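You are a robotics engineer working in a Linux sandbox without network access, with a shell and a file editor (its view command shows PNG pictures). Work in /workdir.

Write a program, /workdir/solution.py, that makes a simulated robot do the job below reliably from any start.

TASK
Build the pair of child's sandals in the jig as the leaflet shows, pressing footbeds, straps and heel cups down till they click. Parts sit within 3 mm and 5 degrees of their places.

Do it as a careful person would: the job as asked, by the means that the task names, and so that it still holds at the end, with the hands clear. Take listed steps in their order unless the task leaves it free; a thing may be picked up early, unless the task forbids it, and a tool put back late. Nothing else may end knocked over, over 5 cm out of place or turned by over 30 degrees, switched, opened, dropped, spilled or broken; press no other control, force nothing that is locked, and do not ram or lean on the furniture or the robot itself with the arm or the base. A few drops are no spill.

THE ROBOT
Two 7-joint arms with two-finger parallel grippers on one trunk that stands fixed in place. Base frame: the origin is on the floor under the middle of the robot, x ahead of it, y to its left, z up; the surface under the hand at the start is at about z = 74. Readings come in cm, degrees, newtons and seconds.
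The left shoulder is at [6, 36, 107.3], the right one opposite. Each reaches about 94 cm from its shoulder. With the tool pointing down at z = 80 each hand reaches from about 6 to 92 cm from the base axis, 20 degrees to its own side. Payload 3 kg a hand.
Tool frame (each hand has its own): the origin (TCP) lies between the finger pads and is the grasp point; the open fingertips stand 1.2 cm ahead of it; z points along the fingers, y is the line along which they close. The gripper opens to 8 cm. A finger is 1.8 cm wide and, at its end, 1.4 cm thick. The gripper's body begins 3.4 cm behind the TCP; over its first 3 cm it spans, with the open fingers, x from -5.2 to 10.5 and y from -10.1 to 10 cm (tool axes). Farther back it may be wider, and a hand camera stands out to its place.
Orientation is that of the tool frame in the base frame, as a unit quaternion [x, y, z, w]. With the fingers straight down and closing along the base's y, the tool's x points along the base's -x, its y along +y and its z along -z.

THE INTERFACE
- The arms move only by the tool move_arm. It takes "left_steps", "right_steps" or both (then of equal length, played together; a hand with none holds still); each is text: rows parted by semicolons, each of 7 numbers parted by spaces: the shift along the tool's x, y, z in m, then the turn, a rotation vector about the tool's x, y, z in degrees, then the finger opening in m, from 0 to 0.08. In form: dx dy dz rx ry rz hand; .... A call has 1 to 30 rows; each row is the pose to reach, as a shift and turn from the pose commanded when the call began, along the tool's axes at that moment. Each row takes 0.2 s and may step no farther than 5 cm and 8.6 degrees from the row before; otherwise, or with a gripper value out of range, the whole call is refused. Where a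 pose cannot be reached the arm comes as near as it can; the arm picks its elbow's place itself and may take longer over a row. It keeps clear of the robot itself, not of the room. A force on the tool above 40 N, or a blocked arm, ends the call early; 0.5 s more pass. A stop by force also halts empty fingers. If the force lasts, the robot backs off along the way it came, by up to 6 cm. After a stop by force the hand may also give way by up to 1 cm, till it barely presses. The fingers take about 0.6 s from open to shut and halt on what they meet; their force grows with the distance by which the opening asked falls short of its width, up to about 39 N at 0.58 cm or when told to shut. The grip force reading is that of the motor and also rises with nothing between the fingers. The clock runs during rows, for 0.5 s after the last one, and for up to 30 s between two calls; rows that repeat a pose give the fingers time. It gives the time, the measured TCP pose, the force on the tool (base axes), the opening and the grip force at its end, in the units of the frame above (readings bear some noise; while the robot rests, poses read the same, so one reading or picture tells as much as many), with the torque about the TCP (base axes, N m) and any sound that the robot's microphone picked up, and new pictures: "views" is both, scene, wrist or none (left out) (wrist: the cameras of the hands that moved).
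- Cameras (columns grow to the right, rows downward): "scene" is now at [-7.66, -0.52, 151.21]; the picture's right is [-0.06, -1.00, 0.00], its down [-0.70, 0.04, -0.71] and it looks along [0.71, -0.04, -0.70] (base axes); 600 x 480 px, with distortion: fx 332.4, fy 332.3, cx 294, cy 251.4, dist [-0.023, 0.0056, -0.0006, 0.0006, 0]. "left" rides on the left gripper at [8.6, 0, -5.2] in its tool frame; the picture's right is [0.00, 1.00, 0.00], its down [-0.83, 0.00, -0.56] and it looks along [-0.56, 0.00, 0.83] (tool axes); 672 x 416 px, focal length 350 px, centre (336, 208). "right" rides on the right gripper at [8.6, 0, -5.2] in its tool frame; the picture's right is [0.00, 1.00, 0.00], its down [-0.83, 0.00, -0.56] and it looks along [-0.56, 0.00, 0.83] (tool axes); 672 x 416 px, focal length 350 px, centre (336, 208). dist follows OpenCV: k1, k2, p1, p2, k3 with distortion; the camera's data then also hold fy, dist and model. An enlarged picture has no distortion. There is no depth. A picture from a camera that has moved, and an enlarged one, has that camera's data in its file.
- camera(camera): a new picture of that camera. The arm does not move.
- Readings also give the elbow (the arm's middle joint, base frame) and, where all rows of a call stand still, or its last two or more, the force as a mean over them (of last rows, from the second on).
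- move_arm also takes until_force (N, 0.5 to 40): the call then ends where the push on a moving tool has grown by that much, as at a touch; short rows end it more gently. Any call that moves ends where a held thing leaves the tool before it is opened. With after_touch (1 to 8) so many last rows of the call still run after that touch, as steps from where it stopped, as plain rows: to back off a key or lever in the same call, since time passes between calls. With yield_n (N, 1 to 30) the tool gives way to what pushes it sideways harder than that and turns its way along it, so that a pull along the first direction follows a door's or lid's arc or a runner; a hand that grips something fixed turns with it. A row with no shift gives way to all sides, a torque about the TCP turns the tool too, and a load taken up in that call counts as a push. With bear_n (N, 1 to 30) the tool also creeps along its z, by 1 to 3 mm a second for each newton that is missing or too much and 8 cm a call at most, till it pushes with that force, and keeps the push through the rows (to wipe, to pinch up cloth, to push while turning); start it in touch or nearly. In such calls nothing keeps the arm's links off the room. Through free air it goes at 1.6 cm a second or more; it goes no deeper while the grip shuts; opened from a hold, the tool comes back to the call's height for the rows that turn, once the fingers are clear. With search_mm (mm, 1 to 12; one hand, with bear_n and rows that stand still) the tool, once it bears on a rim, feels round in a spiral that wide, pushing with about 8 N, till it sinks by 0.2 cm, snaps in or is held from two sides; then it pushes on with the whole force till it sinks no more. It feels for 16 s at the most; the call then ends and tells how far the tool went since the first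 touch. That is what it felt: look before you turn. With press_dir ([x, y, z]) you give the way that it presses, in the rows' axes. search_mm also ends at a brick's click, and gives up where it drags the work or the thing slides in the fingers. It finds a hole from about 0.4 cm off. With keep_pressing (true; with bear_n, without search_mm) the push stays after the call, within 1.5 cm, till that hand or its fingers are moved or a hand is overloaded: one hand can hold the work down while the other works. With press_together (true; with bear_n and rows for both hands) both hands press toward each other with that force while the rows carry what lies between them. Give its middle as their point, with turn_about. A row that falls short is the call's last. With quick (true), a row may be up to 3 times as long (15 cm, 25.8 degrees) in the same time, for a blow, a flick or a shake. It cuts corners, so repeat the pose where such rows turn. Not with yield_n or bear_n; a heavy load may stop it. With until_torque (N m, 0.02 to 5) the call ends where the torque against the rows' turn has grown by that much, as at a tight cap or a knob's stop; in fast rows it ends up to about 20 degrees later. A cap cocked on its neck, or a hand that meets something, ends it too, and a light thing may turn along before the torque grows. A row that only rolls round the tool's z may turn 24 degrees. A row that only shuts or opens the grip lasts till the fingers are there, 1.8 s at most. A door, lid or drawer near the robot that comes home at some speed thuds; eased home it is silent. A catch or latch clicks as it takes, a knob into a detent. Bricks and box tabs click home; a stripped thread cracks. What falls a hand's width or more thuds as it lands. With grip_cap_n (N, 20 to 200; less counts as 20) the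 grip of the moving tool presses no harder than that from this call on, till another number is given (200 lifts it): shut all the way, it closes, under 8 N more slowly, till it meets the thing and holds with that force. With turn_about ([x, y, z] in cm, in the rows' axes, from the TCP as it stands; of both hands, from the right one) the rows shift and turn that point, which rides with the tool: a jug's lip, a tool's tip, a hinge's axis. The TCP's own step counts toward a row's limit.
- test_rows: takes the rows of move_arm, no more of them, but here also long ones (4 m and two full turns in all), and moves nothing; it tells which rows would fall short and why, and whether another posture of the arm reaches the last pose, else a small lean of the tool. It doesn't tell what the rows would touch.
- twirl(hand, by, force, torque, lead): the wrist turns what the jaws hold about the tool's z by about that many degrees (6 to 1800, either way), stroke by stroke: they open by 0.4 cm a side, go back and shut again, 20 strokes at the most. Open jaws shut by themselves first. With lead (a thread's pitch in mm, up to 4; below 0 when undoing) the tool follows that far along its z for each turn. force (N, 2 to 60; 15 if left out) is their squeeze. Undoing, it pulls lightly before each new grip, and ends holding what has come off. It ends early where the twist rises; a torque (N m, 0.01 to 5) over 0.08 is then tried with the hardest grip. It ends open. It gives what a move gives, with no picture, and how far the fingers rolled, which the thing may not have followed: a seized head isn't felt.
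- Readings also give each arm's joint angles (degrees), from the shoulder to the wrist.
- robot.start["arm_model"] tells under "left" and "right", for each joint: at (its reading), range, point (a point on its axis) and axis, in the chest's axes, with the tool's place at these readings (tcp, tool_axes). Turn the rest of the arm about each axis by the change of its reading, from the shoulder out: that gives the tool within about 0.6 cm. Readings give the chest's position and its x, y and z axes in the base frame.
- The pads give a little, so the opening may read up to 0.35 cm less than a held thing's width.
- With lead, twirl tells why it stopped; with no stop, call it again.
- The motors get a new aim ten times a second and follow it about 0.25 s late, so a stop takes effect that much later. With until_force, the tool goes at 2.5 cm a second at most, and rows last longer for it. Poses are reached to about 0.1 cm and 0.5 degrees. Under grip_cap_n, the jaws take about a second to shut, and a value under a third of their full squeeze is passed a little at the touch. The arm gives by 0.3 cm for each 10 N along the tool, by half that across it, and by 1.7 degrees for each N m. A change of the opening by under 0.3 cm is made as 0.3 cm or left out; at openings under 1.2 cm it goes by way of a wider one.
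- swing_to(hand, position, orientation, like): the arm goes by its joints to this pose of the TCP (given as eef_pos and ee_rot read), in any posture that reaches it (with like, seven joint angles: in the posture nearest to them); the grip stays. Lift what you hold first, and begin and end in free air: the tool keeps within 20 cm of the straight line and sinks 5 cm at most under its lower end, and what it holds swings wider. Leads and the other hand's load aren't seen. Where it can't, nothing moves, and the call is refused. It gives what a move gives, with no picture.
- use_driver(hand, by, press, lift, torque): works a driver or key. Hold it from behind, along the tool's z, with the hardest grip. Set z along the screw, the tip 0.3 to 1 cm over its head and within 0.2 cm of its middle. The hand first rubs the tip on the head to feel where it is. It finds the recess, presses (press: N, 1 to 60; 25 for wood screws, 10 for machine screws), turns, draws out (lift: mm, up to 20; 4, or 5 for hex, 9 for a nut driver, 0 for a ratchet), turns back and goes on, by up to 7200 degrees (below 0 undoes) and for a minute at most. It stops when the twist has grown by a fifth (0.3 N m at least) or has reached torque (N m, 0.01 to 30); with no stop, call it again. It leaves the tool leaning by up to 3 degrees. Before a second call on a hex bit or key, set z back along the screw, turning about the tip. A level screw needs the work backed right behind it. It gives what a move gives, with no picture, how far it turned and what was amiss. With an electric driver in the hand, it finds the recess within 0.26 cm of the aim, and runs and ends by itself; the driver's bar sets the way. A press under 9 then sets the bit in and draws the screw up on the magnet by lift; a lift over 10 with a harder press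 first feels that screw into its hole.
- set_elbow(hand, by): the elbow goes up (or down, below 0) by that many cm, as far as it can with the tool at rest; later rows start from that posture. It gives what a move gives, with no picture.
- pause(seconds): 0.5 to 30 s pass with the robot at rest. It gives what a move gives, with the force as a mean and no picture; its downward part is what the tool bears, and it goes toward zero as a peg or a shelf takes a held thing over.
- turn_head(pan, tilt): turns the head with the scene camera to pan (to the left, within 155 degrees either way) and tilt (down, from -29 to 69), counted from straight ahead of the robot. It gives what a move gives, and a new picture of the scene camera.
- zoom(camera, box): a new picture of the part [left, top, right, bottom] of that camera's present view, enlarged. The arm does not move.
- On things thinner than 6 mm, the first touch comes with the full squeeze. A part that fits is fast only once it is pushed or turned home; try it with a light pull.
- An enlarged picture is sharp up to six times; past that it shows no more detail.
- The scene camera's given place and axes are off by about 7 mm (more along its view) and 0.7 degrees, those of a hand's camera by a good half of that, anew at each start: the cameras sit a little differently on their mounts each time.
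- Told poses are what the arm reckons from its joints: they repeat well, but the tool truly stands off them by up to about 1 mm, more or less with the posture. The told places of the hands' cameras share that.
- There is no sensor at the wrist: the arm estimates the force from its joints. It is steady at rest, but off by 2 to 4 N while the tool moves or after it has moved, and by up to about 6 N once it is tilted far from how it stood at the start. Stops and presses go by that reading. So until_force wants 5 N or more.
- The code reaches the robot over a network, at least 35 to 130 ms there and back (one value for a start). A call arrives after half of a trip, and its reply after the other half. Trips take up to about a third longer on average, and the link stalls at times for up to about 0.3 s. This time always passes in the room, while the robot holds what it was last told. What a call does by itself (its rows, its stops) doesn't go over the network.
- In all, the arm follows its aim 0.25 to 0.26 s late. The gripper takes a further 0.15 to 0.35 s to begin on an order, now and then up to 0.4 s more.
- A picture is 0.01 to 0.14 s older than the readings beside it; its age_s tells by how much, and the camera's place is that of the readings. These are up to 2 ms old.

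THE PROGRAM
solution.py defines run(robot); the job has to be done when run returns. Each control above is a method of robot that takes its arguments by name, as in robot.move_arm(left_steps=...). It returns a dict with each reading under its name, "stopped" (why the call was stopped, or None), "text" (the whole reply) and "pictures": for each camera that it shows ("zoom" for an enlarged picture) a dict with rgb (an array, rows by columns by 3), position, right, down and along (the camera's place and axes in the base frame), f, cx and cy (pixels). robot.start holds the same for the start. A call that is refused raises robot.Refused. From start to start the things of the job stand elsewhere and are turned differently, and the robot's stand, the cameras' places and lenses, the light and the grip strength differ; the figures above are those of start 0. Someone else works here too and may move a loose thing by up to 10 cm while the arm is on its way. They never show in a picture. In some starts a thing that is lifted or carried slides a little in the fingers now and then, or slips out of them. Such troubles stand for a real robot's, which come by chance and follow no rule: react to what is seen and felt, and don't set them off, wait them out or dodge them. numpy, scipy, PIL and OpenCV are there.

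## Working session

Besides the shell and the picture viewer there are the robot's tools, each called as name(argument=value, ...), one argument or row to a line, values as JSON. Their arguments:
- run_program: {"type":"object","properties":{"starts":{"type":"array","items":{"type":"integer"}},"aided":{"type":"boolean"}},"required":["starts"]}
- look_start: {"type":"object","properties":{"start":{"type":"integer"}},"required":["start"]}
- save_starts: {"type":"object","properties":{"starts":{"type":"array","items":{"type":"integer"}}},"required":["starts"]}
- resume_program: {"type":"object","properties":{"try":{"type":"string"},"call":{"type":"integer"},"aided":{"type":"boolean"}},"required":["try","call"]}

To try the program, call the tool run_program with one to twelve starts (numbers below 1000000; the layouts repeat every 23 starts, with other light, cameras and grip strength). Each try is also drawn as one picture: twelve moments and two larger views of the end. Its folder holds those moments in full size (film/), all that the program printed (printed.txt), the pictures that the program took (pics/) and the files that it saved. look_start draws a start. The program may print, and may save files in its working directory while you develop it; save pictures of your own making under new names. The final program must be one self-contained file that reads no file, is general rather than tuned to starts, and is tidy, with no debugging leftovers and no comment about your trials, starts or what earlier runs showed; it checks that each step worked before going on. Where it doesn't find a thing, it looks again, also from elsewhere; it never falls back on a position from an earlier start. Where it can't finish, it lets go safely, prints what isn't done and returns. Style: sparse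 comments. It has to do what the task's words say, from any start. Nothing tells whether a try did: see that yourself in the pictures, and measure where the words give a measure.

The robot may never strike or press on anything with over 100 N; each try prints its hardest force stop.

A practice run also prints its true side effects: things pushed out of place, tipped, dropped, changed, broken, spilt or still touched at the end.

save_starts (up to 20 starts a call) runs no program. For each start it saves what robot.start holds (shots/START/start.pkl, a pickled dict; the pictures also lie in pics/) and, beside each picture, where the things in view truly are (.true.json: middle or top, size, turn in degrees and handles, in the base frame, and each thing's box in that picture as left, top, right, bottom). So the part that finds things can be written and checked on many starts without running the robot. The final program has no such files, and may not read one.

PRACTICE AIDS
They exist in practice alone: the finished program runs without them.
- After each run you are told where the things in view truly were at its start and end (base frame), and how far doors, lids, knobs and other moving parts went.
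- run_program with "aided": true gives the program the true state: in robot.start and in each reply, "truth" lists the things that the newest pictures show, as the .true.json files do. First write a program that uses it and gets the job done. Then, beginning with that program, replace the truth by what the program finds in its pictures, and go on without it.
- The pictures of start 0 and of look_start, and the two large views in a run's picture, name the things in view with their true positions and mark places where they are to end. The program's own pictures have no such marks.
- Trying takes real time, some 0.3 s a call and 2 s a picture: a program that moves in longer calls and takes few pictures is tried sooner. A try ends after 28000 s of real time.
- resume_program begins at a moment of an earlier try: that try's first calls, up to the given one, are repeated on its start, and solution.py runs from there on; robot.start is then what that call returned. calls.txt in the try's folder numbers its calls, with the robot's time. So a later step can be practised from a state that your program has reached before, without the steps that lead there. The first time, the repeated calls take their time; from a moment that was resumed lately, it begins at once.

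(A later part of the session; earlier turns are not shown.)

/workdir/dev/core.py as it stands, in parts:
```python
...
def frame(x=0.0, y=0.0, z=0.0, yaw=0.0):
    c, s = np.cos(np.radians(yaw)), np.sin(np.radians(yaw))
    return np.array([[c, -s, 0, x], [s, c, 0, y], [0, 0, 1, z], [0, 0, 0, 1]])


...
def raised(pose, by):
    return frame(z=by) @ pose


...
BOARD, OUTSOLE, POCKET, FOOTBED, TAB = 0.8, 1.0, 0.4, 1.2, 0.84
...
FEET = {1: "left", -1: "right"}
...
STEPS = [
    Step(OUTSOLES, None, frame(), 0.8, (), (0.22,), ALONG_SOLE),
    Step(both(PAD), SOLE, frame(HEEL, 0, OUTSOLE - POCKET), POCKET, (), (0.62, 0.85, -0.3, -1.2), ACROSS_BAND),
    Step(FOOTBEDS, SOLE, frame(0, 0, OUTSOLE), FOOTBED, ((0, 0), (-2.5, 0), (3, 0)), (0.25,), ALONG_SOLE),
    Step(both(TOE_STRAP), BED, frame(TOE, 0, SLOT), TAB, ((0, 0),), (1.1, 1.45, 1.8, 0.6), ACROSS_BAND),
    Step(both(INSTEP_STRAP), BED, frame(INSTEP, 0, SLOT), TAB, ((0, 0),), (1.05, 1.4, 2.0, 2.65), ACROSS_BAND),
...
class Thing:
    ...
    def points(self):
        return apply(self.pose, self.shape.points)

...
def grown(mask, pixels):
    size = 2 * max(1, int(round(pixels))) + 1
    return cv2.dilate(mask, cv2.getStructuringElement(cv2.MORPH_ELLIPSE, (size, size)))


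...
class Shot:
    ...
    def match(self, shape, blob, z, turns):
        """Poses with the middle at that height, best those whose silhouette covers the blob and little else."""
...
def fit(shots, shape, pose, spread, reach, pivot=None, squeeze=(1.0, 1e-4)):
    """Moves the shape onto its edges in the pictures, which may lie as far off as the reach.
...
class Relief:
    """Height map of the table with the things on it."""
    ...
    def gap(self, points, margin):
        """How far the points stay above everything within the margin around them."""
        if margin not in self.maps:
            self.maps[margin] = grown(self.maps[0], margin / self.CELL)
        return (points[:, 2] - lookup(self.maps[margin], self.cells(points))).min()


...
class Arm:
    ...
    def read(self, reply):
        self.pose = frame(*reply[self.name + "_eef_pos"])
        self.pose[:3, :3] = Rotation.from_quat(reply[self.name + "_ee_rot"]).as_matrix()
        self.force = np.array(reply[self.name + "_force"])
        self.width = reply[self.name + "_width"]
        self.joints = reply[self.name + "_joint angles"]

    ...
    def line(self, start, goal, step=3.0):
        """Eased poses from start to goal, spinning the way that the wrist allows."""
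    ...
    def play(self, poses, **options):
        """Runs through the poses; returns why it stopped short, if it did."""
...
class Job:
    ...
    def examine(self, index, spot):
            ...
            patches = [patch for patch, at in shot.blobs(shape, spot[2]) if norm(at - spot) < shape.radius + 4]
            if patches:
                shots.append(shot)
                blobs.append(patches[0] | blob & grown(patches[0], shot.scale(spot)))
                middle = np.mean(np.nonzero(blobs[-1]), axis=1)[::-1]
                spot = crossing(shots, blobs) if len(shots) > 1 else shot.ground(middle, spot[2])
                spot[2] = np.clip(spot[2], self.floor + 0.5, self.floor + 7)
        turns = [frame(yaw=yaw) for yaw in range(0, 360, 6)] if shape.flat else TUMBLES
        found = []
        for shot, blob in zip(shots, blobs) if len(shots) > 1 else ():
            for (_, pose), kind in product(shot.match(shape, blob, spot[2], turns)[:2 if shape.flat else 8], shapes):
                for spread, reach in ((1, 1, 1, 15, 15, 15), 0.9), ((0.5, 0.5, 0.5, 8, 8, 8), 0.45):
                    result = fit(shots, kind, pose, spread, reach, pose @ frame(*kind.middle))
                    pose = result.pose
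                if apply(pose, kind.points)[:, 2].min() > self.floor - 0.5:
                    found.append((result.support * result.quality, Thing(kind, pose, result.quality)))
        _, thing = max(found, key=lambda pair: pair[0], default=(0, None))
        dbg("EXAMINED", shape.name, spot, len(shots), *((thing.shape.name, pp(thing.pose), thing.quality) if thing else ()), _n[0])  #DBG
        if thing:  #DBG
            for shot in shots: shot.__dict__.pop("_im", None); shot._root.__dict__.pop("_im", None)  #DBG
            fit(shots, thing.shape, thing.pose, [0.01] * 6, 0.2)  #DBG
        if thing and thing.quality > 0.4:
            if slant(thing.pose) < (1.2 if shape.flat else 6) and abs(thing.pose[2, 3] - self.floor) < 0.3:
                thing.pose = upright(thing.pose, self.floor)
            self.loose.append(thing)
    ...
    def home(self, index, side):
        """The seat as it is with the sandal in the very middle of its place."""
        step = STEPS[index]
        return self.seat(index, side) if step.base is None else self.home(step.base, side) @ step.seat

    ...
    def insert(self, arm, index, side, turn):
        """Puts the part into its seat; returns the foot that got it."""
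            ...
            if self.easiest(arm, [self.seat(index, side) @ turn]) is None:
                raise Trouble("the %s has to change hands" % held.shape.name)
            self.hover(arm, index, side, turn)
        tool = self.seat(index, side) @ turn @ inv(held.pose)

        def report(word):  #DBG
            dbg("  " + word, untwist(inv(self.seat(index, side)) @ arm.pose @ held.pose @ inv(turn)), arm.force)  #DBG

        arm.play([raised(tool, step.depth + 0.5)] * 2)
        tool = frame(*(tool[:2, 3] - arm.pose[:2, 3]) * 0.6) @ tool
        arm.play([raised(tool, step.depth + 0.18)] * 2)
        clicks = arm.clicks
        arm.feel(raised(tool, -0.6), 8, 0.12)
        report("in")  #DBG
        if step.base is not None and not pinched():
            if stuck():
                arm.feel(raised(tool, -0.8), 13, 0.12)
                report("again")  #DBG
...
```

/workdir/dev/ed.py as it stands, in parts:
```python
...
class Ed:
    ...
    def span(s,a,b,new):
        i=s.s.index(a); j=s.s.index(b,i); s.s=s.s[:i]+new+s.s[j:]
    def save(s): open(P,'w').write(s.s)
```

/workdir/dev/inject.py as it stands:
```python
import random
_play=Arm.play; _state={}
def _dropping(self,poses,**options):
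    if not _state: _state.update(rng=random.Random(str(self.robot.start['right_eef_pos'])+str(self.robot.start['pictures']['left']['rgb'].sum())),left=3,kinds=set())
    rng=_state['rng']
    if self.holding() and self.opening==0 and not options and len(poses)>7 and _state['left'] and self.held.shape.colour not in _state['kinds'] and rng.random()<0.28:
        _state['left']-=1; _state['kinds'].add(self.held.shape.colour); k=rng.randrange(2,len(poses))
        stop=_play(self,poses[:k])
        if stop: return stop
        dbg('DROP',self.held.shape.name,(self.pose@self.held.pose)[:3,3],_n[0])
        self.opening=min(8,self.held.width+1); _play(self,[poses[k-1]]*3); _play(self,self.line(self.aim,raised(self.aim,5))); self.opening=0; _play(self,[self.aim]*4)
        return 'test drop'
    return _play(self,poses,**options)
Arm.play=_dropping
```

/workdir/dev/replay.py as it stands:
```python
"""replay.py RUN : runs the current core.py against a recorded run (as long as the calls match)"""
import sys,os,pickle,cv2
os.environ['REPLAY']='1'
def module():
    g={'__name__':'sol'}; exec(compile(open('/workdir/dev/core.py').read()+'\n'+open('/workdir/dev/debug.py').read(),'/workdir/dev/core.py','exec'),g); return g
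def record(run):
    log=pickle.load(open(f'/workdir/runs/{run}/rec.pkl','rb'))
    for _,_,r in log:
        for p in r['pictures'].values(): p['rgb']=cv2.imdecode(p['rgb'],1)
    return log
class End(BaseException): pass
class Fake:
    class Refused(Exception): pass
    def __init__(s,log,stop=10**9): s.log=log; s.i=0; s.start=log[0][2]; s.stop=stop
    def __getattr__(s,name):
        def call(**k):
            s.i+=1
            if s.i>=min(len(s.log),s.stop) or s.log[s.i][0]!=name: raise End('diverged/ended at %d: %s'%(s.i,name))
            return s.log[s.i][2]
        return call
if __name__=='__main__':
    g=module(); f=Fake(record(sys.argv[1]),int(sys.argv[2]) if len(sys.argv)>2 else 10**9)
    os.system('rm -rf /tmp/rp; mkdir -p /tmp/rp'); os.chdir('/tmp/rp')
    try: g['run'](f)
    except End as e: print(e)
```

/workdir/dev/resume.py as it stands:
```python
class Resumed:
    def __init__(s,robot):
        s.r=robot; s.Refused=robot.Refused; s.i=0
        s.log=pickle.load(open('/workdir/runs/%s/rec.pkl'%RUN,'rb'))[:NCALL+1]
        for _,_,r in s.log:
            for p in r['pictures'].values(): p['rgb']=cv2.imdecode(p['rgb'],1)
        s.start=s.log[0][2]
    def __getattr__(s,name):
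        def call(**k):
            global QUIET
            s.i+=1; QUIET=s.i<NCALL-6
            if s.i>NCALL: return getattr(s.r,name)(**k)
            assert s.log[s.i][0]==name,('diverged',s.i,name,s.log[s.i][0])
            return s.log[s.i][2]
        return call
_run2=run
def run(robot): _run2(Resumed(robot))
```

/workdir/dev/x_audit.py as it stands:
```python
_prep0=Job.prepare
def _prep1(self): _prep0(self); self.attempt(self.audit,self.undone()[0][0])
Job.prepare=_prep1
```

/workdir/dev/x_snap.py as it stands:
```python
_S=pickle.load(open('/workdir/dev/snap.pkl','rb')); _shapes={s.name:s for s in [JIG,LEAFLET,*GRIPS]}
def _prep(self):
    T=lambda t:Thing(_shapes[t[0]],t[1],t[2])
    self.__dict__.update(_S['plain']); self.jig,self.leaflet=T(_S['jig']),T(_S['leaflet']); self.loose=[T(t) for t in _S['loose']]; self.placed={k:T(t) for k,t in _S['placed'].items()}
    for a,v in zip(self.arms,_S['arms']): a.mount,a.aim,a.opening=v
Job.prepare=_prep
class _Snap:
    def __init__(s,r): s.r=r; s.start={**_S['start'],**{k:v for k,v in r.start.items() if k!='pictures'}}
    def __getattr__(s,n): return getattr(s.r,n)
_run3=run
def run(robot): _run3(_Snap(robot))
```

```bash
cd /workdir && cut -c1-190 runs/035_start48/log.txt | head -75; grep -n -B12 -A6 "steps farther" runs/035_start48/log.txt | cut -c1-190 | tail -30
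```

```text
EXAMINED heel pad [69.83, 3.73, 76.06] 3 heel pad [69.7, 3.7, 76.43, 161.0, 10.2, 110.39] 0.87 10
sits right outsole -1 [-0.07, -0.01, 0.04, -0.95, -0.23, -0.54] 0.99
sits left outsole 1 [0.03, 0.08, 0.04, 1.23, 0.03, -0.22] 1.0
AUDIT [] [(1, 1), (1, -1)]
DRAG heel pad [70.79, 3.94, 76.84] [-0.94, 0.34, 0.0]
     [25] stopped in row 11 (left hand): force
EXAMINED heel pad [69.67, 3.73, 76.04] 3 heel pad [70.13, 3.74, 75.67, 56.11, -6.1, -85.01] 0.69 35
DRAG heel pad [69.55, 3.86, 77.25] [-0.77, 0.64, 0.0]
     [40] stopped in row 12 (right hand): force
EXAMINED heel pad [69.75, 3.79, 75.95] 3 heel pad [69.48, 3.14, 75.87, 73.15, 12.22, 152.72] 0.66 52
DRAG heel pad [69.86, 4.07, 77.21] [-0.17, 0.98, 0.0]
     [57] stopped in row 12 (right hand): force
EXAMINED heel pad [69.81, 3.86, 75.91] 3 heel pad [70.24, 3.57, 75.93, 80.45, -6.05, -104.16] 0.68 69
DRAG heel pad [69.14, 3.97, 77.14] [-0.5, 0.87, 0.0]
     [74] stopped in row 12 (left hand): force
EXAMINED heel pad [69.86, 3.84, 75.96] 3 heel pad [70.34, 3.55, 75.88, 76.74, -10.32, -97.78] 0.77 85
DRAG heel pad [69.3, 3.92, 77.14] [-0.5, 0.87, 0.0]
     [89] stopped in row 11 (left hand): force
EXAMINED heel pad [69.8, 3.85, 75.96] 3 heel pad [70.31, 3.59, 75.89, 18.95, 80.24, -172.08] 0.72 99
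DRAG heel pad [69.13, 3.68, 77.09] [-0.94, 0.34, 0.0]
     [105] stopped in row 12 (right hand): force
EXAMINED heel pad [69.67, 3.71, 76.06] 3 heel pad [69.37, 3.63, 76.31, 144.77, 24.56, 122.71] 0.72 116
DRAG heel pad [70.17, 3.08, 77.01] [-0.5, 0.87, 0.0]
     [122] stopped in row 12 (right hand): force
EXAMINED heel pad [69.74, 3.87, 76.01] 3 heel pad [70.25, 3.6, 75.93, 77.6, -40.35, -94.45] 0.68 134
DRAG heel pad [69.14, 3.97, 77.12] [-0.77, 0.64, 0.0]
     [140] stopped in row 11 (right hand): the force on the tool passed its limit at 40 N (the readings are from after the stop); the commanded pose is now the measured one
EXAMINED heel pad [69.75, 3.79, 75.97] 3 heel pad [70.03, 3.96, 75.47, -20.06, 33.49, -158.67] 0.7 152
PLAN heel pad 1 7.28 True left [-0.5, 2.11, 30.0, 180.0] 3.4 152
RIGHTING 38.43 0.0 True
pick heel pad left [69.8, 3.9, 75.33, -19.69, 32.82, -158.43] 0.39
TROUBLE the heel pad does not lie as it seemed to 157
EXAMINED heel pad [69.66, 3.74, 76.07] 3 heel pad [70.25, 3.54, 76.01, 85.95, -3.44, -103.79] 0.76 169
sits right outsole -1 [-0.08, 0.01, 0.03, -0.85, -0.32, -0.49] 0.99
sits left outsole 1 [-0.11, 0.08, 0.03, 1.12, -0.14, -0.22] 1.0
AUDIT [] [(1, 1), (1, -1)]
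DRAG heel pad [69.94, 3.44, 77.32] [-0.77, 0.64, 0.0]
     [184] stopped in row 13 (left hand): force
EXAMINED heel pad [69.77, 3.79, 75.97] 3 heel pad [69.85, 3.34, 75.49, 0.57, 35.25, 98.66] 0.7 195
PLAN heel pad 1 4.85 True left [-0.1, 2.29, -20.0, -0.0] 3.4 195
RIGHTING 35.26 0.0 True
pick heel pad left [69.7, 3.39, 75.57, -0.22, 34.75, 98.62] 0.44
  gripped [-1.63, 0.05, 0.42, -0.07, -0.66, -0.27] 0.32 1.8 0.02
  grip 1 [-0.0, -0.0, 0.0, -0.0, 0.0, -0.0] 0.0 0.0 1.8 0.0 207
  base left outsole [-0.04, 0.05, -0.01, 0.01, 0.0, -0.04] 0.99
  sidelong [np.float64(0.05625)] 44
  side [0.01, -0.11, 0.04, -0.06, -0.03, 0.01] 0.84
  grip 2 [-0.46, -0.12, -0.21, 0.21, 4.63, 0.32] 0.56 4.85 1.8 0.02 210
  grip 1 [-0.01, 0.0, -0.01, 0.0, -0.08, -0.02] 0.34 1.28 1.8 0.0 213
  base left outsole [0.0, -0.01, -0.01, 0.01, 0.0, -0.05] 0.98
  sidelong [np.float64(0.0)] 44
  side [0.03, -0.12, 0.01, -0.06, -0.02, 0.03] 0.88
  grip 2 [-0.16, -0.02, -0.18, 0.05, 11.22, 0.33] 0.6 5.95 1.8 0.0 215
TROUBLE row 1 steps farther than a row can; nothing moved 216
  grip 1 [0.01, 0.06, 0.01, -0.0, 0.15, 0.05] 0.39 1.44 1.8 0.02 220
     [221] stopped in row 21 (left hand): force
sits right outsole -1 [-0.05, -0.03, 0.02, -0.96, -0.28, -0.24] 0.99
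sits left outsole 1 [-0.11, 0.06, 0.02, 0.93, -0.23, 0.02] 1.0
AUDIT [] [(1, 1), (1, -1)]
PLAN heel pad 1 0.07 True left [0.0, 1.82, 0.0, -0.0] 3.4 237
pick heel pad left [66.69, 34.94, 74.11, -0.05, -0.06, 4.47] 0.99
  gripped [-0.0, 0.02, -0.02, -0.0, -0.04, -0.25] 1.0 1.84 0.02
  grip 1 [-0.01, 0.0, 0.01, 0.01, 0.1, 0.07] 0.94 3.72 1.84 0.0 250
  base left outsole [-0.04, 0.08, 0.01, 0.03, 0.01, -0.36] 1.0
  grip 1 [-0.01, -0.02, 0.02, 0.02, 0.12, -0.02] 1.0 4.03 1.84 0.0 253
  base left outsole [-0.02, -0.03, -0.01, 0.03, -0.01, -0.03] 0.97
     [256] stopped in row 8 (left hand): force
  in [0.02, -0.05, -0.11, 0.24, -0.08, -0.14] [0.8, 0.7, 1.9]
  base left outsole [0.02, 0.0, -0.0, 0.0, 0.0, 0.3] 0.99
sits heel pad 1 [0.01, 0.05, 0.04, -0.25, -0.07, 0.17] 0.75
PLAN heel pad -1 0.07 True right [0.0, 1.82, 0.0, -0.0] 3.4 259
pick heel pad right [54.24, 14.44, 74.18, -0.01, 0.01, -7.9] 0.98
  gripped [0.02, -0.03, -0.02, -0.0, -0.06, -0.59] 1.0 1.84 0.02
  grip 1 [-0.03, 0.03, 0.01, -0.0, 0.11, 0.07] 0.96 4.12 1.84 -0.02 272
  base right outsole [-0.08, 0.08, -0.02, -0.04, 0.02, -0.11] 0.99
42-pick heel pad left [69.7, 3.39, 75.57, -0.22, 34.75, 98.62] 0.44
43-  gripped [-1.63, 0.05, 0.42, -0.07, -0.66, -0.27] 0.32 1.8 0.02
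44-  grip 1 [-0.0, -0.0, 0.0, -0.0, 0.0, -0.0] 0.0 0.0 1.8 0.0 207
45-  base left outsole [-0.04, 0.05, -0.01, 0.01, 0.0, -0.04] 0.99
46-  sidelong [np.float64(0.05625)] 44
47-  side [0.01, -0.11, 0.04, -0.06, -0.03, 0.01] 0.84
48-  grip 2 [-0.46, -0.12, -0.21, 0.21, 4.63, 0.32] 0.56 4.85 1.8 0.02 210
49-  grip 1 [-0.01, 0.0, -0.01, 0.0, -0.08, -0.02] 0.34 1.28 1.8 0.0 213
50-  base left outsole [0.0, -0.01, -0.01, 0.01, 0.0, -0.05] 0.98
51-  sidelong [np.float64(0.0)] 44
52-  side [0.03, -0.12, 0.01, -0.06, -0.02, 0.03] 0.88
53-  grip 2 [-0.16, -0.02, -0.18, 0.05, 11.22, 0.33] 0.6 5.95 1.8 0.0 215
54:TROUBLE row 1 steps farther than a row can; nothing moved 216
55-  grip 1 [0.01, 0.06, 0.01, -0.0, 0.15, 0.05] 0.39 1.44 1.8 0.02 220
56-     [221] stopped in row 21 (left hand): force
57-sits right outsole -1 [-0.05, -0.03, 0.02, -0.96, -0.28, -0.24] 0.99
58-sits left outsole 1 [-0.11, 0.06, 0.02, 0.93, -0.23, 0.02] 1.0
59-AUDIT [] [(1, 1), (1, -1)]
60-PLAN heel pad 1 0.07 True left [0.0, 1.82, 0.0, -0.0] 3.4 237
```

```bash
cd /workdir && python3 - <<'E'
import sys; sys.path.insert(0,'/workdir/dev')
from ed import Ed
e=Ed()
e('''        """How far the points stay above everything within the margin around them."""
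        if margin not in self.maps:
            self.maps[margin] = grown(self.maps[0], margin / self.CELL)
''','''        """How far the points stay above the things, grown sideways by the margin."""
        if margin not in self.maps:
            sign = 1 if margin > 0 else -1
            self.maps[margin] = sign * grown(sign * self.maps[0], abs(margin) / self.CELL)
''')
e.span('''        found = []
        for shot, blob in zip(shots, blobs) if len''','''        _, thing = max(found''','''        starts = [pose for shot, blob in zip(shots, blobs)
                  for _, pose in shot.match(shape, blob, spot[2], turns)[:2 if shape.flat else 8]]
        starts += [self.home(index, side) for side in FEET if norm(self.home(index, side)[:3, 3] - spot) < 4]
        soles = Relief(self.floor, [thing for thing in (self.jig, *self.placed.values()) if thing.shape.flat])
        found, sunk = [], 0.3 + min(TAB, STEPS[index].depth)
        for pose, kind in product(starts, shapes) if len(shots) > 1 else ():
            for spread, reach in ((1, 1, 1, 15, 15, 15), 0.9), ((0.5, 0.5, 0.5, 8, 8, 8), 0.45):
                result = fit(shots, kind, pose, spread, reach, pose @ frame(*kind.middle))
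                pose = result.pose
            thing = Thing(kind, pose, result.quality)
            if thing.points[:, 2].min() > self.floor - 0.5 and soles.gap(thing.points, -0.5) > -sunk:
                found.append((result.support * result.quality, thing))
''')
e('''        arm.play([raised(tool, step.depth + 0.5)] * 2)
''','''        over = raised(tool, step.depth + 0.5)
        arm.play(arm.line(arm.aim, over) + [over])
''')
e.save()
E
grep -n "found.append((result.support" -A4 dev/core.py; cat dev/ed.py
cat > /tmp/t1.py <<'E'
import sys,os; sys.path.insert(0,'/workdir/dev')
from replay import *
g=module(); exec(open('/workdir/dev/x_snap.py').read()+open('/workdir/dev/x_audit.py').read(),g)
os.system('rm -rf /tmp/rp; mkdir -p /tmp/rp'); os.chdir('/tmp/rp')
try: g['run'](Fake(record('035_start48'),26))
except End as e: print(e)
E
python3 /tmp/t1.py
```

```text
1087:                found.append((result.support * result.quality, thing))
1088-        _, thing = max(found, key=lambda pair: pair[0], default=(0, None))
1089-        dbg("EXAMINED", shape.name, spot, len(shots), *((thing.shape.name, pp(thing.pose), thing.quality) if thing else ()), _n[0])  #DBG
1090-        if thing:  #DBG
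1091-            for shot in shots: shot.__dict__.pop("_im", None); shot._root.__dict__.pop("_im", None)  #DBG
P='/workdir/dev/core.py'
class Ed:
    def __init__(s): s.s=open(P).read()
    def __call__(s,a,b,n=1):
        assert s.s.count(a)>=1,a
        assert n==0 or s.s.count(a)==n,(a,s.s.count(a))
        s.s=s.s.replace(a,b)
    def span(s,a,b,new):
        i=s.s.index(a); j=s.s.index(b,i); s.s=s.s[:i]+new+s.s[j:]
    def save(s): open(P,'w').write(s.s)
EXAMINED heel pad [69.83, 3.73, 76.06] 3 heel pad [69.8, 3.68, 75.68, -0.62, 3.53, 5.8] 0.81 10
sits right outsole -1 [-0.07, -0.01, 0.04, -0.95, -0.23, -0.54] 0.99
sits left outsole 1 [0.03, 0.08, 0.04, 1.23, 0.03, -0.22] 1.0
AUDIT [] [(1, 1), (1, -1)]
PLAN heel pad 1 0.09 True left [0.0, 1.82, 0.0, -0.0] 3.4 19
RIGHTING 3.59 0.0 True
short [59.96, 39.0, 95.95, -179.88, 0.23, -179.66] [69.91, 3.71, 87.5, -176.47, 0.62, 95.84]
TROUBLE the left hand fell short 22
Setback: the left hand fell short
     [25] stopped in row 11 (left hand): force
cpu 65 calls 25
diverged/ended at 26: move_arm
```

```bash
cd /workdir
python3 dev/build.py dev/inject.py
```

```text
(no output)
```

run_program(
  starts=[51,52,53,54,55,56,57,58],
)

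```text
start 51: the program ran to its end; ended at 1034 s after 511 calls; force stops 0; side effects: none; picture: runs/036_start51/film.png
truly, at the start (base frame, cm): white left-foot outsole middle [69.7, 24.9, 74.8], turned -91.0 degrees; blue heel pad middle [56.3, 27.6, 74.8], turned -104.0 degrees; white right-foot outsole middle [66.4, 14.7, 74.8], turned -102.0 degrees; blue heel pad middle [61.5, 32.0, 74.8], turned -60.0 degrees; yellow left-foot footbed middle [68.1, -21.3, 74.6], turned -85.0 degrees; pink toe strap middle [82.6, 21.5, 75.9], turned -97.0 degrees; teal instep strap middle [81.6, -19.7, 76.4], turned -91.0 degrees; purple heel cup middle [66.7, -44.5, 75.7], turned -111.0 degrees; yellow right-foot footbed middle [67.8, -33.7, 74.6], turned -92.0 degrees; pink toe strap middle [83.0, 11.9, 75.9], turned -75.0 degrees; teal instep strap middle [80.5, -36.2, 76.4], turned -113.0 degrees; purple heel cup middle [87.3, -37.4, 75.7], turned -56.0 degrees; door lever middle [36.6, 62.9, 102.1], turned to -0.0 degrees (shut 0.0, open 40.0); sandal leaflet middle [97.6, -0.7, 87.3], turned -93.0 degrees
truly, at the end (base frame, cm): white left-foot outsole middle [73.7, 0.3, 75.6], turned -89.0 degrees; blue heel pad middle [68.5, 0.2, 76.2], turned -122.0 degrees; white right-foot outsole middle [73.9, -10.2, 75.6], turned -90.0 degrees; blue heel pad middle [68.7, -10.2, 76.2], turned -57.0 degrees; yellow left-foot footbed middle [73.7, 0.3, 76.4], turned -90.0 degrees; pink toe strap middle [77.3, 0.3, 78.1], turned -89.0 degrees; teal instep strap middle [73.1, 0.2, 78.6], turned -89.0 degrees; purple heel cup middle [67.6, 0.2, 77.9], turned -89.0 degrees; yellow right-foot footbed middle [73.9, -10.2, 76.4], turned -90.0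 degrees; pink toe strap middle [77.5, -10.2, 78.1], turned -90.0 degrees; teal instep strap middle [73.3, -10.2, 78.6], turned -90.0 degrees; purple heel cup middle [67.8, -10.2, 77.9], turned -90.0 degrees; door lever middle [36.6, 62.9, 102.1], turned to -0.0 degrees (shut 0.0, open 40.0)
truly, parts that move: door lever turns from 0 (shut) to 40 (open) degrees: -0 at the start, -0 to -0 on the way, -0 at the end
DROP toe strap [80.9, 14.6, 77.4] 226
Setback: test drop
Setback: stopped in row 18 (right hand): the held thing left the tool
DRAG heel cup [71.1, -19.5, 76.8] [-0.9, -0.3, 0.0]
DRAG heel cup [71.2, -19.8, 76.8] [-1.0, 0.0, 0.0]
DRAG heel cup [71.2, -19.9, 76.8] [-1.0, 0.0, 0.0]
DRAG heel cup [71.4, -20.1, 76.9] [-1.0, 0.0, 0.0]
cpu 73 calls 511

start 52: the program crashed; ended at 2948 s after 1200 calls; force stops 0; side effects: sd instep left is still touched; picture: runs/036_start52/film.png
truly, at the start (base frame, cm): white left-foot outsole middle [64.6, 25.6, 74.8], turned -82.0 degrees; blue heel pad middle [77.4, 35.8, 74.8], turned -86.0 degrees; white right-foot outsole middle [64.9, 14.8, 74.8], turned -70.0 degrees; blue heel pad middle [82.6, 33.3, 74.8], turned -114.0 degrees; yellow left-foot footbed middle [65.2, -18.1, 74.6], turned -74.0 degrees; pink toe strap middle [88.2, 18.8, 75.9], turned -112.0 degrees; teal instep strap middle [83.0, -22.4, 76.4], turned -99.0 degrees; purple heel cup middle [59.7, -41.2, 75.7], turned -77.0 degrees; yellow right-foot footbed middle [69.4, -31.7, 74.6], turned -89.0 degrees; pink toe strap middle [78.3, 21.7, 75.9], turned -85.0 degrees; teal instep strap middle [82.0, -30.2, 76.4], turned -76.0 degrees; purple heel cup middle [83.2, -38.4, 75.7], turned -122.0 degrees; door lever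 middle [33.4, 63.9, 102.1], turned to -0.0 degrees (shut 0.0, open 40.0)
truly, at the end (base frame, cm): white left-foot outsole middle [73.6, 3.1, 75.6], turned -87.0 degrees; blue heel pad middle [68.4, 2.7, 76.2], turned -115.0 degrees; white right-foot outsole middle [74.1, -7.4, 75.6], turned -87.0 degrees; yellow left-foot footbed middle [73.6, 3.1, 76.4], turned -87.0 degrees; pink toe strap middle [77.2, 3.2, 78.1], turned -87.0 degrees; teal instep strap middle [73.0, 3.0, 79.6], turned -87.0 degrees; purple heel cup middle [59.7, -41.2, 75.7], turned -77.0 degrees; yellow right-foot footbed middle [74.1, -7.4, 76.4], turned -87.0 degrees; pink toe strap middle [77.6, -7.1, 78.1], turned -87.0 degrees; teal instep strap middle [82.0, -30.2, 76.4], turned -76.0 degrees; purple heel cup middle [83.2, -38.4, 75.7], turned -122.0 degrees; sandal leaflet middle [103.3, -4.2, 87.3], turned -86.0 degrees
truly, parts that move: door lever turns from 0 (shut) to 40 (open) degrees: -0 at the start, -0 to -0 on the way, -0 at the end
DROP left outsole [71.7, 7.5, 77.5] 51
Setback: test drop
DRAG right outsole [72.2, 5.0, 77.0] [-0.5, 0.9, 0.0]
DRAG left outsole [69.8, 7.8, 75.9] [-0.9, 0.3, 0.0]
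DRAG left outsole [68.2, 8.5, 75.0] [-0.9, 0.3, 0.0]
DRAG left outsole [65.1, 9.6, 75.0] [-0.9, 0.3, 0.0]
Setback: the left outsole is not where it was
DRAG left outsole [62.2, 10.7, 75.0] [-0.5, 0.9, 0.0]
Setback: the fingertips have no room
Setback: stopped in row 4 (left hand): the arm was blocked
Setback: stopped in row 2 (left hand): the arm was blocked
Setback: stopped in row 2 (left hand): the arm was blocked
Setback: stopped in row 2 (left hand): the arm was blocked (forearm on something outside)
Setback: stopped in row 4 (left hand): the arm was blocked
Setback: stopped in row 4 (left hand): the arm was blocked
Setback: stopped in row 2 (left hand): the arm was blocked
Setback: the left outsole does not lie as it seemed to
Setback: the left outsole is not where it was
DRAG left outsole [62.2, 10.7, 75.0] [-0.5, 0.9, 0.0]
Setback: the fingertips have no room
Setback: stopped in row 4 (left hand): the arm was blocked
Setback: stopped in row 3 (left hand): the arm was blocked
DRAG left outsole [62.1, 10.7, 75.0] [-0.5, 0.9, 0.0]
Setback: the fingertips have no room
DRAG right outsole [61.5, 22.5, 75.0] [-0.8, 0.6, 0.0]
DROP toe strap [60.5, 18.7, 80.5] 957
Setback: test drop
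DROP instep strap [60.7, -14.4, 78.8] 1146
Setback: test drop
cpu 184 calls 1200
call cap

start 53: the program ran to its end; ended at 983 s after 519 calls; force stops 0; side effects: none; picture: runs/036_start53/film.png
truly, at the start (base frame, cm): white left-foot outsole middle [68.4, 18.7, 74.8], turned -101.0 degrees; blue heel pad middle [62.6, 28.6, 74.8], turned -118.0 degrees; white right-foot outsole middle [71.3, 9.2, 74.8], turned -95.0 degrees; blue heel pad middle [84.6, 25.7, 74.8], turned -81.0 degrees; yellow left-foot footbed middle [70.5, -27.0, 74.6], turned -85.0 degrees; pink toe strap middle [85.5, 19.3, 75.9], turned -93.0 degrees; teal instep strap middle [81.8, -28.4, 76.4], turned -94.0 degrees; purple heel cup middle [80.0, -50.1, 75.7], turned -58.0 degrees; yellow right-foot footbed middle [67.9, -36.7, 74.6], turned -96.0 degrees; pink toe strap middle [83.8, 12.0, 75.9], turned -101.0 degrees; teal instep strap middle [86.3, -38.8, 76.4], turned -69.0 degrees; purple heel cup middle [71.3, -48.5, 75.7], turned -106.0 degrees; door lever middle [43.0, 60.3, 102.1], turned to -0.0 degrees (shut 0.0, open 40.0)
truly, at the end (base frame, cm): white left-foot outsole middle [75.3, -5.1, 75.6], turned -94.0 degrees; blue heel pad middle [70.1, -4.7, 76.2], turned -148.0 degrees; white right-foot outsole middle [74.6, -15.4, 75.6], turned -94.0 degrees; blue heel pad middle [69.4, -15.0, 76.2], turned -67.0 degrees; yellow left-foot footbed middle [75.3, -5.1, 76.4], turned -94.0 degrees; pink toe strap middle [78.9, -5.4, 78.1], turned -94.0 degrees; teal instep strap middle [74.7, -5.0, 78.6], turned -94.0 degrees; purple heel cup middle [69.2, -4.6, 77.9], turned -94.0 degrees; yellow right-foot footbed middle [74.6, -15.4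, 76.4], turned -94.0 degrees; pink toe strap middle [78.2, -15.6, 78.1], turned -94.0 degrees; teal instep strap middle [74.0, -15.3, 78.6], turned -94.0 degrees; purple heel cup middle [68.5, -14.9, 77.9], turned -94.0 degrees; door lever middle [43.0, 60.3, 102.1], turned to -0.0 degrees (shut 0.0, open 40.0)
truly, parts that move: door lever turns from 0 (shut) to 40 (open) degrees: -0 at the start, -0 to -0 on the way, -0 at the end
DROP right footbed [60.7, -36.8, 76.5] 171
Setback: test drop
DROP toe strap [85.3, 19.3, 79.5] 235
Setback: test drop
DROP instep strap [77.6, -37.8, 76.7] 386
Setback: test drop
cpu 54 calls 519

start 54: the program ran to its end; ended at 1155 s after 590 calls; force stops 0; side effects: none; picture: runs/036_start54/film.png
truly, at the start (base frame, cm): white left-foot outsole middle [64.3, 25.2, 74.8], turned -81.0 degrees; blue heel pad middle [68.6, 35.6, 74.8], turned -102.0 degrees; white right-foot outsole middle [68.4, 11.4, 74.8], turned -87.0 degrees; blue heel pad middle [62.8, 32.4, 74.8], turned -84.0 degrees; yellow left-foot footbed middle [66.1, -21.0, 74.6], turned -78.0 degrees; pink toe strap middle [77.3, 22.0, 75.9], turned -76.0 degrees; teal instep strap middle [81.0, -17.0, 76.4], turned -73.0 degrees; purple heel cup middle [69.3, -43.4, 75.7], turned -92.0 degrees; yellow right-foot footbed middle [70.6, -32.6, 74.6], turned -79.0 degrees; pink toe strap middle [82.9, 15.0, 75.9], turned -84.0 degrees; teal instep strap middle [92.2, -29.1, 76.4], turned -120.0 degrees; purple heel cup middle [79.9, -41.8, 75.7], turned -98.0 degrees; door lever middle [35.9, 62.6, 102.1], turned to -0.0 degrees (shut 0.0, open 40.0)
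truly, at the end (base frame, cm): white left-foot outsole middle [75.2, 1.2, 75.6], turned -88.0 degrees; blue heel pad middle [70.0, 1.0, 76.2], turned -127.0 degrees; white right-foot outsole middle [75.7, -9.2, 75.6], turned -88.0 degrees; blue heel pad middle [70.5, -9.4, 76.2], turned -31.0 degrees; yellow left-foot footbed middle [75.2, 1.2, 76.4], turned -88.0 degrees; pink toe strap middle [78.8, 1.3, 78.1], turned -88.0 degrees; teal instep strap middle [74.6, 1.2, 78.6], turned -88.0 degrees; purple heel cup middle [69.1, 1.0, 77.9], turned -88.0 degrees; yellow right-foot footbed middle [75.7, -9.2, 76.4], turned -88.0 degrees; pink toe strap middle [79.3, -9.0, 78.1], turned -88.0 degrees; teal instep strap middle [75.1, -9.2, 78.6], turned -88.0 degrees; purple heel cup middle [69.6, -9.4, 77.9], turned -88.0 degrees; door lever middle [35.9, 62.6, 102.1], turned to -0.0 degrees (shut 0.0, open 40.0)
truly, parts that move: door lever turns from 0 (shut) to 40 (open) degrees: -0 at the start, -0 to -0 on the way, -0 at the end
Setback: the right outsole is not in the fingers as it should be
DROP right outsole [74.9, -8.0, 77.6] 111
Setback: test drop
DROP heel pad [69.9, 1.3, 77.8] 170
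Setback: test drop
DROP instep strap [76.7, -11.2, 81.7] 441
Setback: test drop
cpu 74 calls 590

start 55: the program ran to its end; ended at 995 s after 539 calls; force stops 0; side effects: none; picture: runs/036_start55/film.png
truly, at the start (base frame, cm): white left-foot outsole middle [67.4, 15.3, 74.8], turned -91.0 degrees; blue heel pad middle [67.2, 24.9, 74.8], turned -121.0 degrees; white right-foot outsole middle [69.8, 4.2, 74.8], turned -110.0 degrees; blue heel pad middle [75.9, 24.0, 74.8], turned -73.0 degrees; yellow left-foot footbed middle [66.1, -27.4, 74.6], turned -93.0 degrees; pink toe strap middle [80.7, 16.8, 75.9], turned -68.0 degrees; teal instep strap middle [80.7, -27.0, 76.4], turned -94.0 degrees; purple heel cup middle [62.7, -52.9, 75.7], turned -102.0 degrees; yellow right-foot footbed middle [61.3, -39.6, 74.6], turned -85.0 degrees; pink toe strap middle [83.6, 3.8, 75.9], turned -70.0 degrees; teal instep strap middle [75.9, -39.3, 76.4], turned -110.0 degrees; purple heel cup middle [68.9, -52.4, 75.7], turned -131.0 degrees; door lever middle [42.5, 58.0, 102.1], turned to -0.0 degrees (shut 0.0, open 40.0)
truly, at the end (base frame, cm): white left-foot outsole middle [75.5, -7.0, 75.6], turned -94.0 degrees; blue heel pad middle [69.7, -17.1, 76.2], turned -105.0 degrees; white right-foot outsole middle [74.8, -17.5, 75.6], turned -93.0 degrees; blue heel pad middle [70.3, -6.7, 76.2], turned -92.0 degrees; yellow left-foot footbed middle [75.5, -7.0, 76.4], turned -94.0 degrees; pink toe strap middle [79.1, -7.3, 78.1], turned -94.0 degrees; teal instep strap middle [74.9, -7.0, 78.6], turned -94.0 degrees; purple heel cup middle [69.4, -6.6, 77.9], turned -94.0 degrees; yellow right-foot footbed middle [74.8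, -17.5, 76.4], turned -93.0 degrees; pink toe strap middle [78.4, -17.6, 78.1], turned -93.0 degrees; teal instep strap middle [74.2, -17.4, 78.6], turned -93.0 degrees; purple heel cup middle [68.7, -17.1, 77.9], turned -93.0 degrees; door lever middle [42.5, 58.0, 102.1], turned to -0.0 degrees (shut 0.0, open 40.0)
truly, parts that move: door lever turns from 0 (shut) to 40 (open) degrees: -0 at the start, -0 to -0 on the way, -0 at the end
Setback: the jig is not where it was
DROP right outsole [62.9, 9.7, 77.7] 78
Setback: the jig is not where it was
DROP right footbed [55.5, -37.1, 77.1] 237
Setback: test drop
DROP toe strap [80.7, 15.4, 76.6] 334
Setback: test drop
cpu 47 calls 539

start 56: the program ran to its end; ended at 1148 s after 574 calls; force stops 1, the hardest at 40 N; side effects: none; picture: runs/036_start56/film.png
truly, at the start (base frame, cm): white left-foot outsole middle [64.6, 26.2, 74.8], turned -72.0 degrees; blue heel pad middle [77.2, 25.8, 74.8], turned -118.0 degrees; white right-foot outsole middle [67.7, 13.2, 74.8], turned -95.0 degrees; blue heel pad middle [78.5, 34.2, 74.8], turned -48.0 degrees; yellow left-foot footbed middle [68.8, -16.6, 74.6], turned -101.0 degrees; pink toe strap middle [84.0, 29.2, 75.9], turned -89.0 degrees; teal instep strap middle [84.4, -15.4, 76.4], turned -103.0 degrees; purple heel cup middle [63.6, -40.4, 75.7], turned -119.0 degrees; yellow right-foot footbed middle [65.4, -27.9, 74.6], turned -80.0 degrees; pink toe strap middle [81.3, 15.3, 75.9], turned -111.0 degrees; teal instep strap middle [79.3, -29.1, 76.4], turned -113.0 degrees; purple heel cup middle [77.4, -42.3, 75.7], turned -55.0 degrees; door lever middle [34.0, 64.4, 102.1], turned to -0.0 degrees (shut 0.0, open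 40.0)
truly, at the end (base frame, cm): white left-foot outsole middle [75.3, 4.3, 75.6], turned -86.0 degrees; blue heel pad middle [70.2, 3.9, 76.2], turned -142.0 degrees; white right-foot outsole middle [76.2, -6.1, 75.6], turned -86.0 degrees; blue heel pad middle [71.0, -6.5, 76.2], turned -46.0 degrees; yellow left-foot footbed middle [75.3, 4.3, 76.4], turned -85.0 degrees; pink toe strap middle [78.9, 4.6, 78.1], turned -85.0 degrees; teal instep strap middle [74.8, 4.2, 78.6], turned -85.0 degrees; purple heel cup middle [69.3, 3.8, 77.9], turned -85.0 degrees; yellow right-foot footbed middle [76.2, -6.1, 76.4], turned -86.0 degrees; pink toe strap middle [79.8, -5.8, 78.1], turned -86.0 degrees; teal instep strap middle [75.6, -6.1, 78.6], turned -86.0 degrees; purple heel cup middle [70.1, -6.5, 77.9], turned -86.0 degrees; door lever middle [34.0, 64.4, 102.1], turned to -0.0 degrees (shut 0.0, open 40.0)
truly, parts that move: door lever turns from 0 (shut) to 40 (open) degrees: -0 at the start, -0 to -0 on the way, -0 at the end
DROP left outsole [72.2, 10.8, 79.5] 51
Setback: test drop
DRAG left outsole [71.4, 14.0, 76.8] [-0.8, 0.6, 0.0]
DRAG left outsole [70.6, 14.0, 77.0] [-0.8, 0.6, 0.0]
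DRAG left outsole [70.2, 13.8, 77.0] [-0.8, 0.6, 0.0]
DRAG left outsole [69.8, 13.7, 76.9] [-0.8, 0.6, 0.0]
DROP left footbed [75.8, -2.2, 80.6] 227
Setback: test drop
DRAG left footbed [75.7, -4.7, 77.2] [-0.9, 0.3, 0.0]
DRAG left footbed [74.7, -4.5, 77.2] [-1.0, 0.0, 0.0]
DROP heel cup [64.9, -36.5, 78.9] 478
Setback: test drop
cpu 76 calls 574

start 57: the program ran to its end; ended at 1068 s after 556 calls; force stops 0; side effects: none; picture: runs/036_start57/film.png
truly, at the start (base frame, cm): white left-foot outsole middle [68.0, 22.3, 74.8], turned -85.0 degrees; blue heel pad middle [67.6, 31.9, 74.8], turned -98.0 degrees; white right-foot outsole middle [65.4, 13.5, 74.8], turned -91.0 degrees; blue heel pad middle [85.4, 31.0, 74.8], turned -107.0 degrees; yellow left-foot footbed middle [65.6, -22.1, 74.6], turned -110.0 degrees; pink toe strap middle [84.2, 24.4, 75.9], turned -110.0 degrees; teal instep strap middle [77.8, -27.6, 76.4], turned -115.0 degrees; purple heel cup middle [78.9, -35.4, 75.7], turned -102.0 degrees; yellow right-foot footbed middle [64.3, -35.6, 74.6], turned -80.0 degrees; pink toe strap middle [84.1, 13.5, 75.9], turned -125.0 degrees; teal instep strap middle [85.5, -35.7, 76.4], turned -59.0 degrees; purple heel cup middle [81.5, -42.9, 75.7], turned -117.0 degrees; door lever middle [39.9, 61.2, 102.1], turned to -0.0 degrees (shut 0.0, open 40.0)
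truly, at the end (base frame, cm): white left-foot outsole middle [76.1, -2.0, 75.6], turned -91.0 degrees; blue heel pad middle [70.9, -2.0, 76.2], turned -119.0 degrees; white right-foot outsole middle [76.1, -12.5, 75.6], turned -90.0 degrees; blue heel pad middle [70.9, -12.4, 76.2], turned -114.0 degrees; yellow left-foot footbed middle [76.1, -2.0, 76.4], turned -91.0 degrees; pink toe strap middle [79.7, -2.1, 78.1], turned -91.0 degrees; teal instep strap middle [75.5, -2.1, 78.6], turned -91.0 degrees; purple heel cup middle [70.0, -2.0, 77.9], turned -91.0 degrees; yellow right-foot footbed middle [76.1, -12.5, 76.4], turned -90.0 degrees; pink toe strap middle [79.7, -12.4, 78.1], turned -90.0 degrees; teal instep strap middle [75.5, -12.4, 78.6], turned -90.0 degrees; purple heel cup middle [70.0, -12.4, 77.9], turned -90.0 degrees; door lever middle [39.9, 61.2, 102.1], turned to -0.0 degrees (shut 0.0, open 40.0)
truly, parts that move: door lever turns from 0 (shut) to 40 (open) degrees: -0 at the start, -0 to -0 on the way, -0 at the end
DROP left outsole [75.4, 0.6, 77.6] 50
Setback: test drop
DRAG left outsole [75.1, 3.3, 77.1] [-0.5, 0.9, 0.0]
DRAG left outsole [74.7, 3.3, 77.0] [-0.5, 0.9, 0.0]
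DRAG left outsole [74.3, 3.7, 77.0] [-0.5, 0.9, 0.0]
DROP toe strap [74.8, 15.2, 76.9] 304
Setback: test drop
DROP instep strap [77.3, -20.9, 80.9] 395
Setback: test drop
cpu 68 calls 556

start 58: the program ran to its end; ended at 2397 s after 1006 calls; force stops 0; side effects: none; picture: runs/036_start58/film.png
truly, at the start (base frame, cm): white left-foot outsole middle [68.7, 27.0, 74.8], turned -77.0 degrees; blue heel pad middle [78.0, 41.8, 74.8], turned -98.0 degrees; white right-foot outsole middle [66.1, 17.3, 74.8], turned -84.0 degrees; blue heel pad middle [83.7, 38.7, 74.8], turned -111.0 degrees; yellow left-foot footbed middle [67.4, -17.1, 74.6], turned -86.0 degrees; pink toe strap middle [80.7, 27.9, 75.9], turned -90.0 degrees; teal instep strap middle [83.2, -18.3, 76.4], turned -66.0 degrees; purple heel cup middle [74.0, -38.6, 75.7], turned -84.0 degrees; yellow right-foot footbed middle [66.8, -26.5, 74.6], turned -81.0 degrees; pink toe strap middle [78.3, 16.4, 75.9], turned -83.0 degrees; teal instep strap middle [89.8, -29.3, 76.4], turned -50.0 degrees; purple heel cup middle [82.1, -36.6, 75.7], turned -55.0 degrees; door lever middle [33.5, 65.7, 102.1], turned to -0.0 degrees (shut 0.0, open 40.0)
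truly, at the end (base frame, cm): white left-foot outsole middle [74.6, 5.5, 75.6], turned -86.0 degrees; blue heel pad middle [69.5, 5.1, 76.2], turned -122.0 degrees; white right-foot outsole middle [75.5, -4.9, 75.6], turned -86.0 degrees; blue heel pad middle [70.4, -5.3, 76.2], turned -155.0 degrees; yellow left-foot footbed middle [74.6, 5.5, 76.4], turned -86.0 degrees; pink toe strap middle [78.2, 5.8, 78.1], turned -85.0 degrees; teal instep strap middle [74.1, 5.4, 78.6], turned -86.0 degrees; purple heel cup middle [68.6, 5.0, 77.9], turned -86.0 degrees; yellow right-foot footbed middle [75.5, -4.9, 76.4], turned -86.0 degrees; pink toe strap middle [79.1, -4.6, 78.1], turned -86.0 degrees; teal instep strap middle [74.9, -4.9, 78.6], turned -86.0 degrees; purple heel cup middle [69.4, -5.3, 77.9], turned -86.0 degrees; door lever middle [33.5, 65.7, 102.1], turned to -0.0 degrees (shut 0.0, open 40.0)
truly, parts that move: door lever turns from 0 (shut) to 40 (open) degrees: -0 at the start, -0 to -0 on the way, -0 at the end
DROP right outsole [68.8, 10.9, 79.2] 73
Setback: test drop
DRAG right outsole [68.3, 7.5, 75.7] [-0.5, 0.9, 0.0]
Setback: the fingertips have no room
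DRAG right outsole [68.3, 7.5, 75.7] [-0.5, 0.9, 0.0]
Setback: the fingertips have no room
DRAG right outsole [68.4, 7.5, 75.7] [-0.5, 0.9, 0.0]
Setback: the fingertips have no room
DRAG right outsole [68.3, 7.5, 75.7] [-0.5, 0.9, 0.0]
Setback: the fingertips have no room
DRAG right outsole [68.3, 7.5, 75.7] [-0.5, 0.9, 0.0]
Setback: the fingertips have no room
DRAG right outsole [68.4, 7.5, 75.7] [-0.5, 0.9, 0.0]
Setback: the fingertips have no room
DRAG right outsole [68.3, 7.5, 75.7] [-0.5, 0.9, 0.0]
Setback: the fingertips have no room
DRAG right outsole [68.4, 7.5, 75.8] [-0.5, 0.9, 0.0]
Setback: the fingertips have no room
DRAG right outsole [68.4, 7.5, 75.7] [-0.5, 0.9, 0.0]
Setback: the fingertips have no room
DRAG right outsole [68.4, 7.5, 75.7] [-0.5, 0.9, 0.0]
Setback: the fingertips have no room
DRAG right outsole [68.3, 7.5, 75.7] [-0.5, 0.9, 0.0]
Setback: the fingertips have no room
DRAG right outsole [68.4, 7.5, 75.8] [-0.5, 0.9, 0.0]
Setback: the fingertips have no room
DRAG right outsole [68.4, 7.5, 75.7] [-0.5, 0.9, 0.0]
Setback: the fingertips have no room
DRAG right outsole [68.3, 7.5, 75.7] [-0.5, 0.9, 0.0]
Setback: the fingertips have no room
DRAG right outsole [68.4, 7.5, 75.7] [-0.5, 0.9, 0.0]
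Setback: the fingertips have no room
DRAG right outsole [68.3, 7.5, 75.8] [-0.5, 0.9, 0.0]
Setback: the fingertips have no room
DRAG right outsole [68.3, 7.5, 75.7] [-0.5, 0.9, 0.0]
Setback: the fingertips have no room
DRAG right outsole [68.4, 7.5, 75.7] [-0.5, 0.9, 0.0]
Setback: the fingertips have no room
DRAG right outsole [68.3, 7.5, 75.7] [-0.5, 0.9, 0.0]
Setback: the fingertips have no room
DRAG right outsole [68.4, 7.5, 75.8] [-0.5, 0.9, 0.0]
DRAG right outsole [67.3, 10.4, 75.7] [-0.8, 0.6, 0.0]
DROP heel pad [71.0, -3.7, 79.5] 640
Setback: test drop
DROP instep strap [74.2, 5.4, 79.9] 866
Setback: test drop
cpu 111 calls 1006
```

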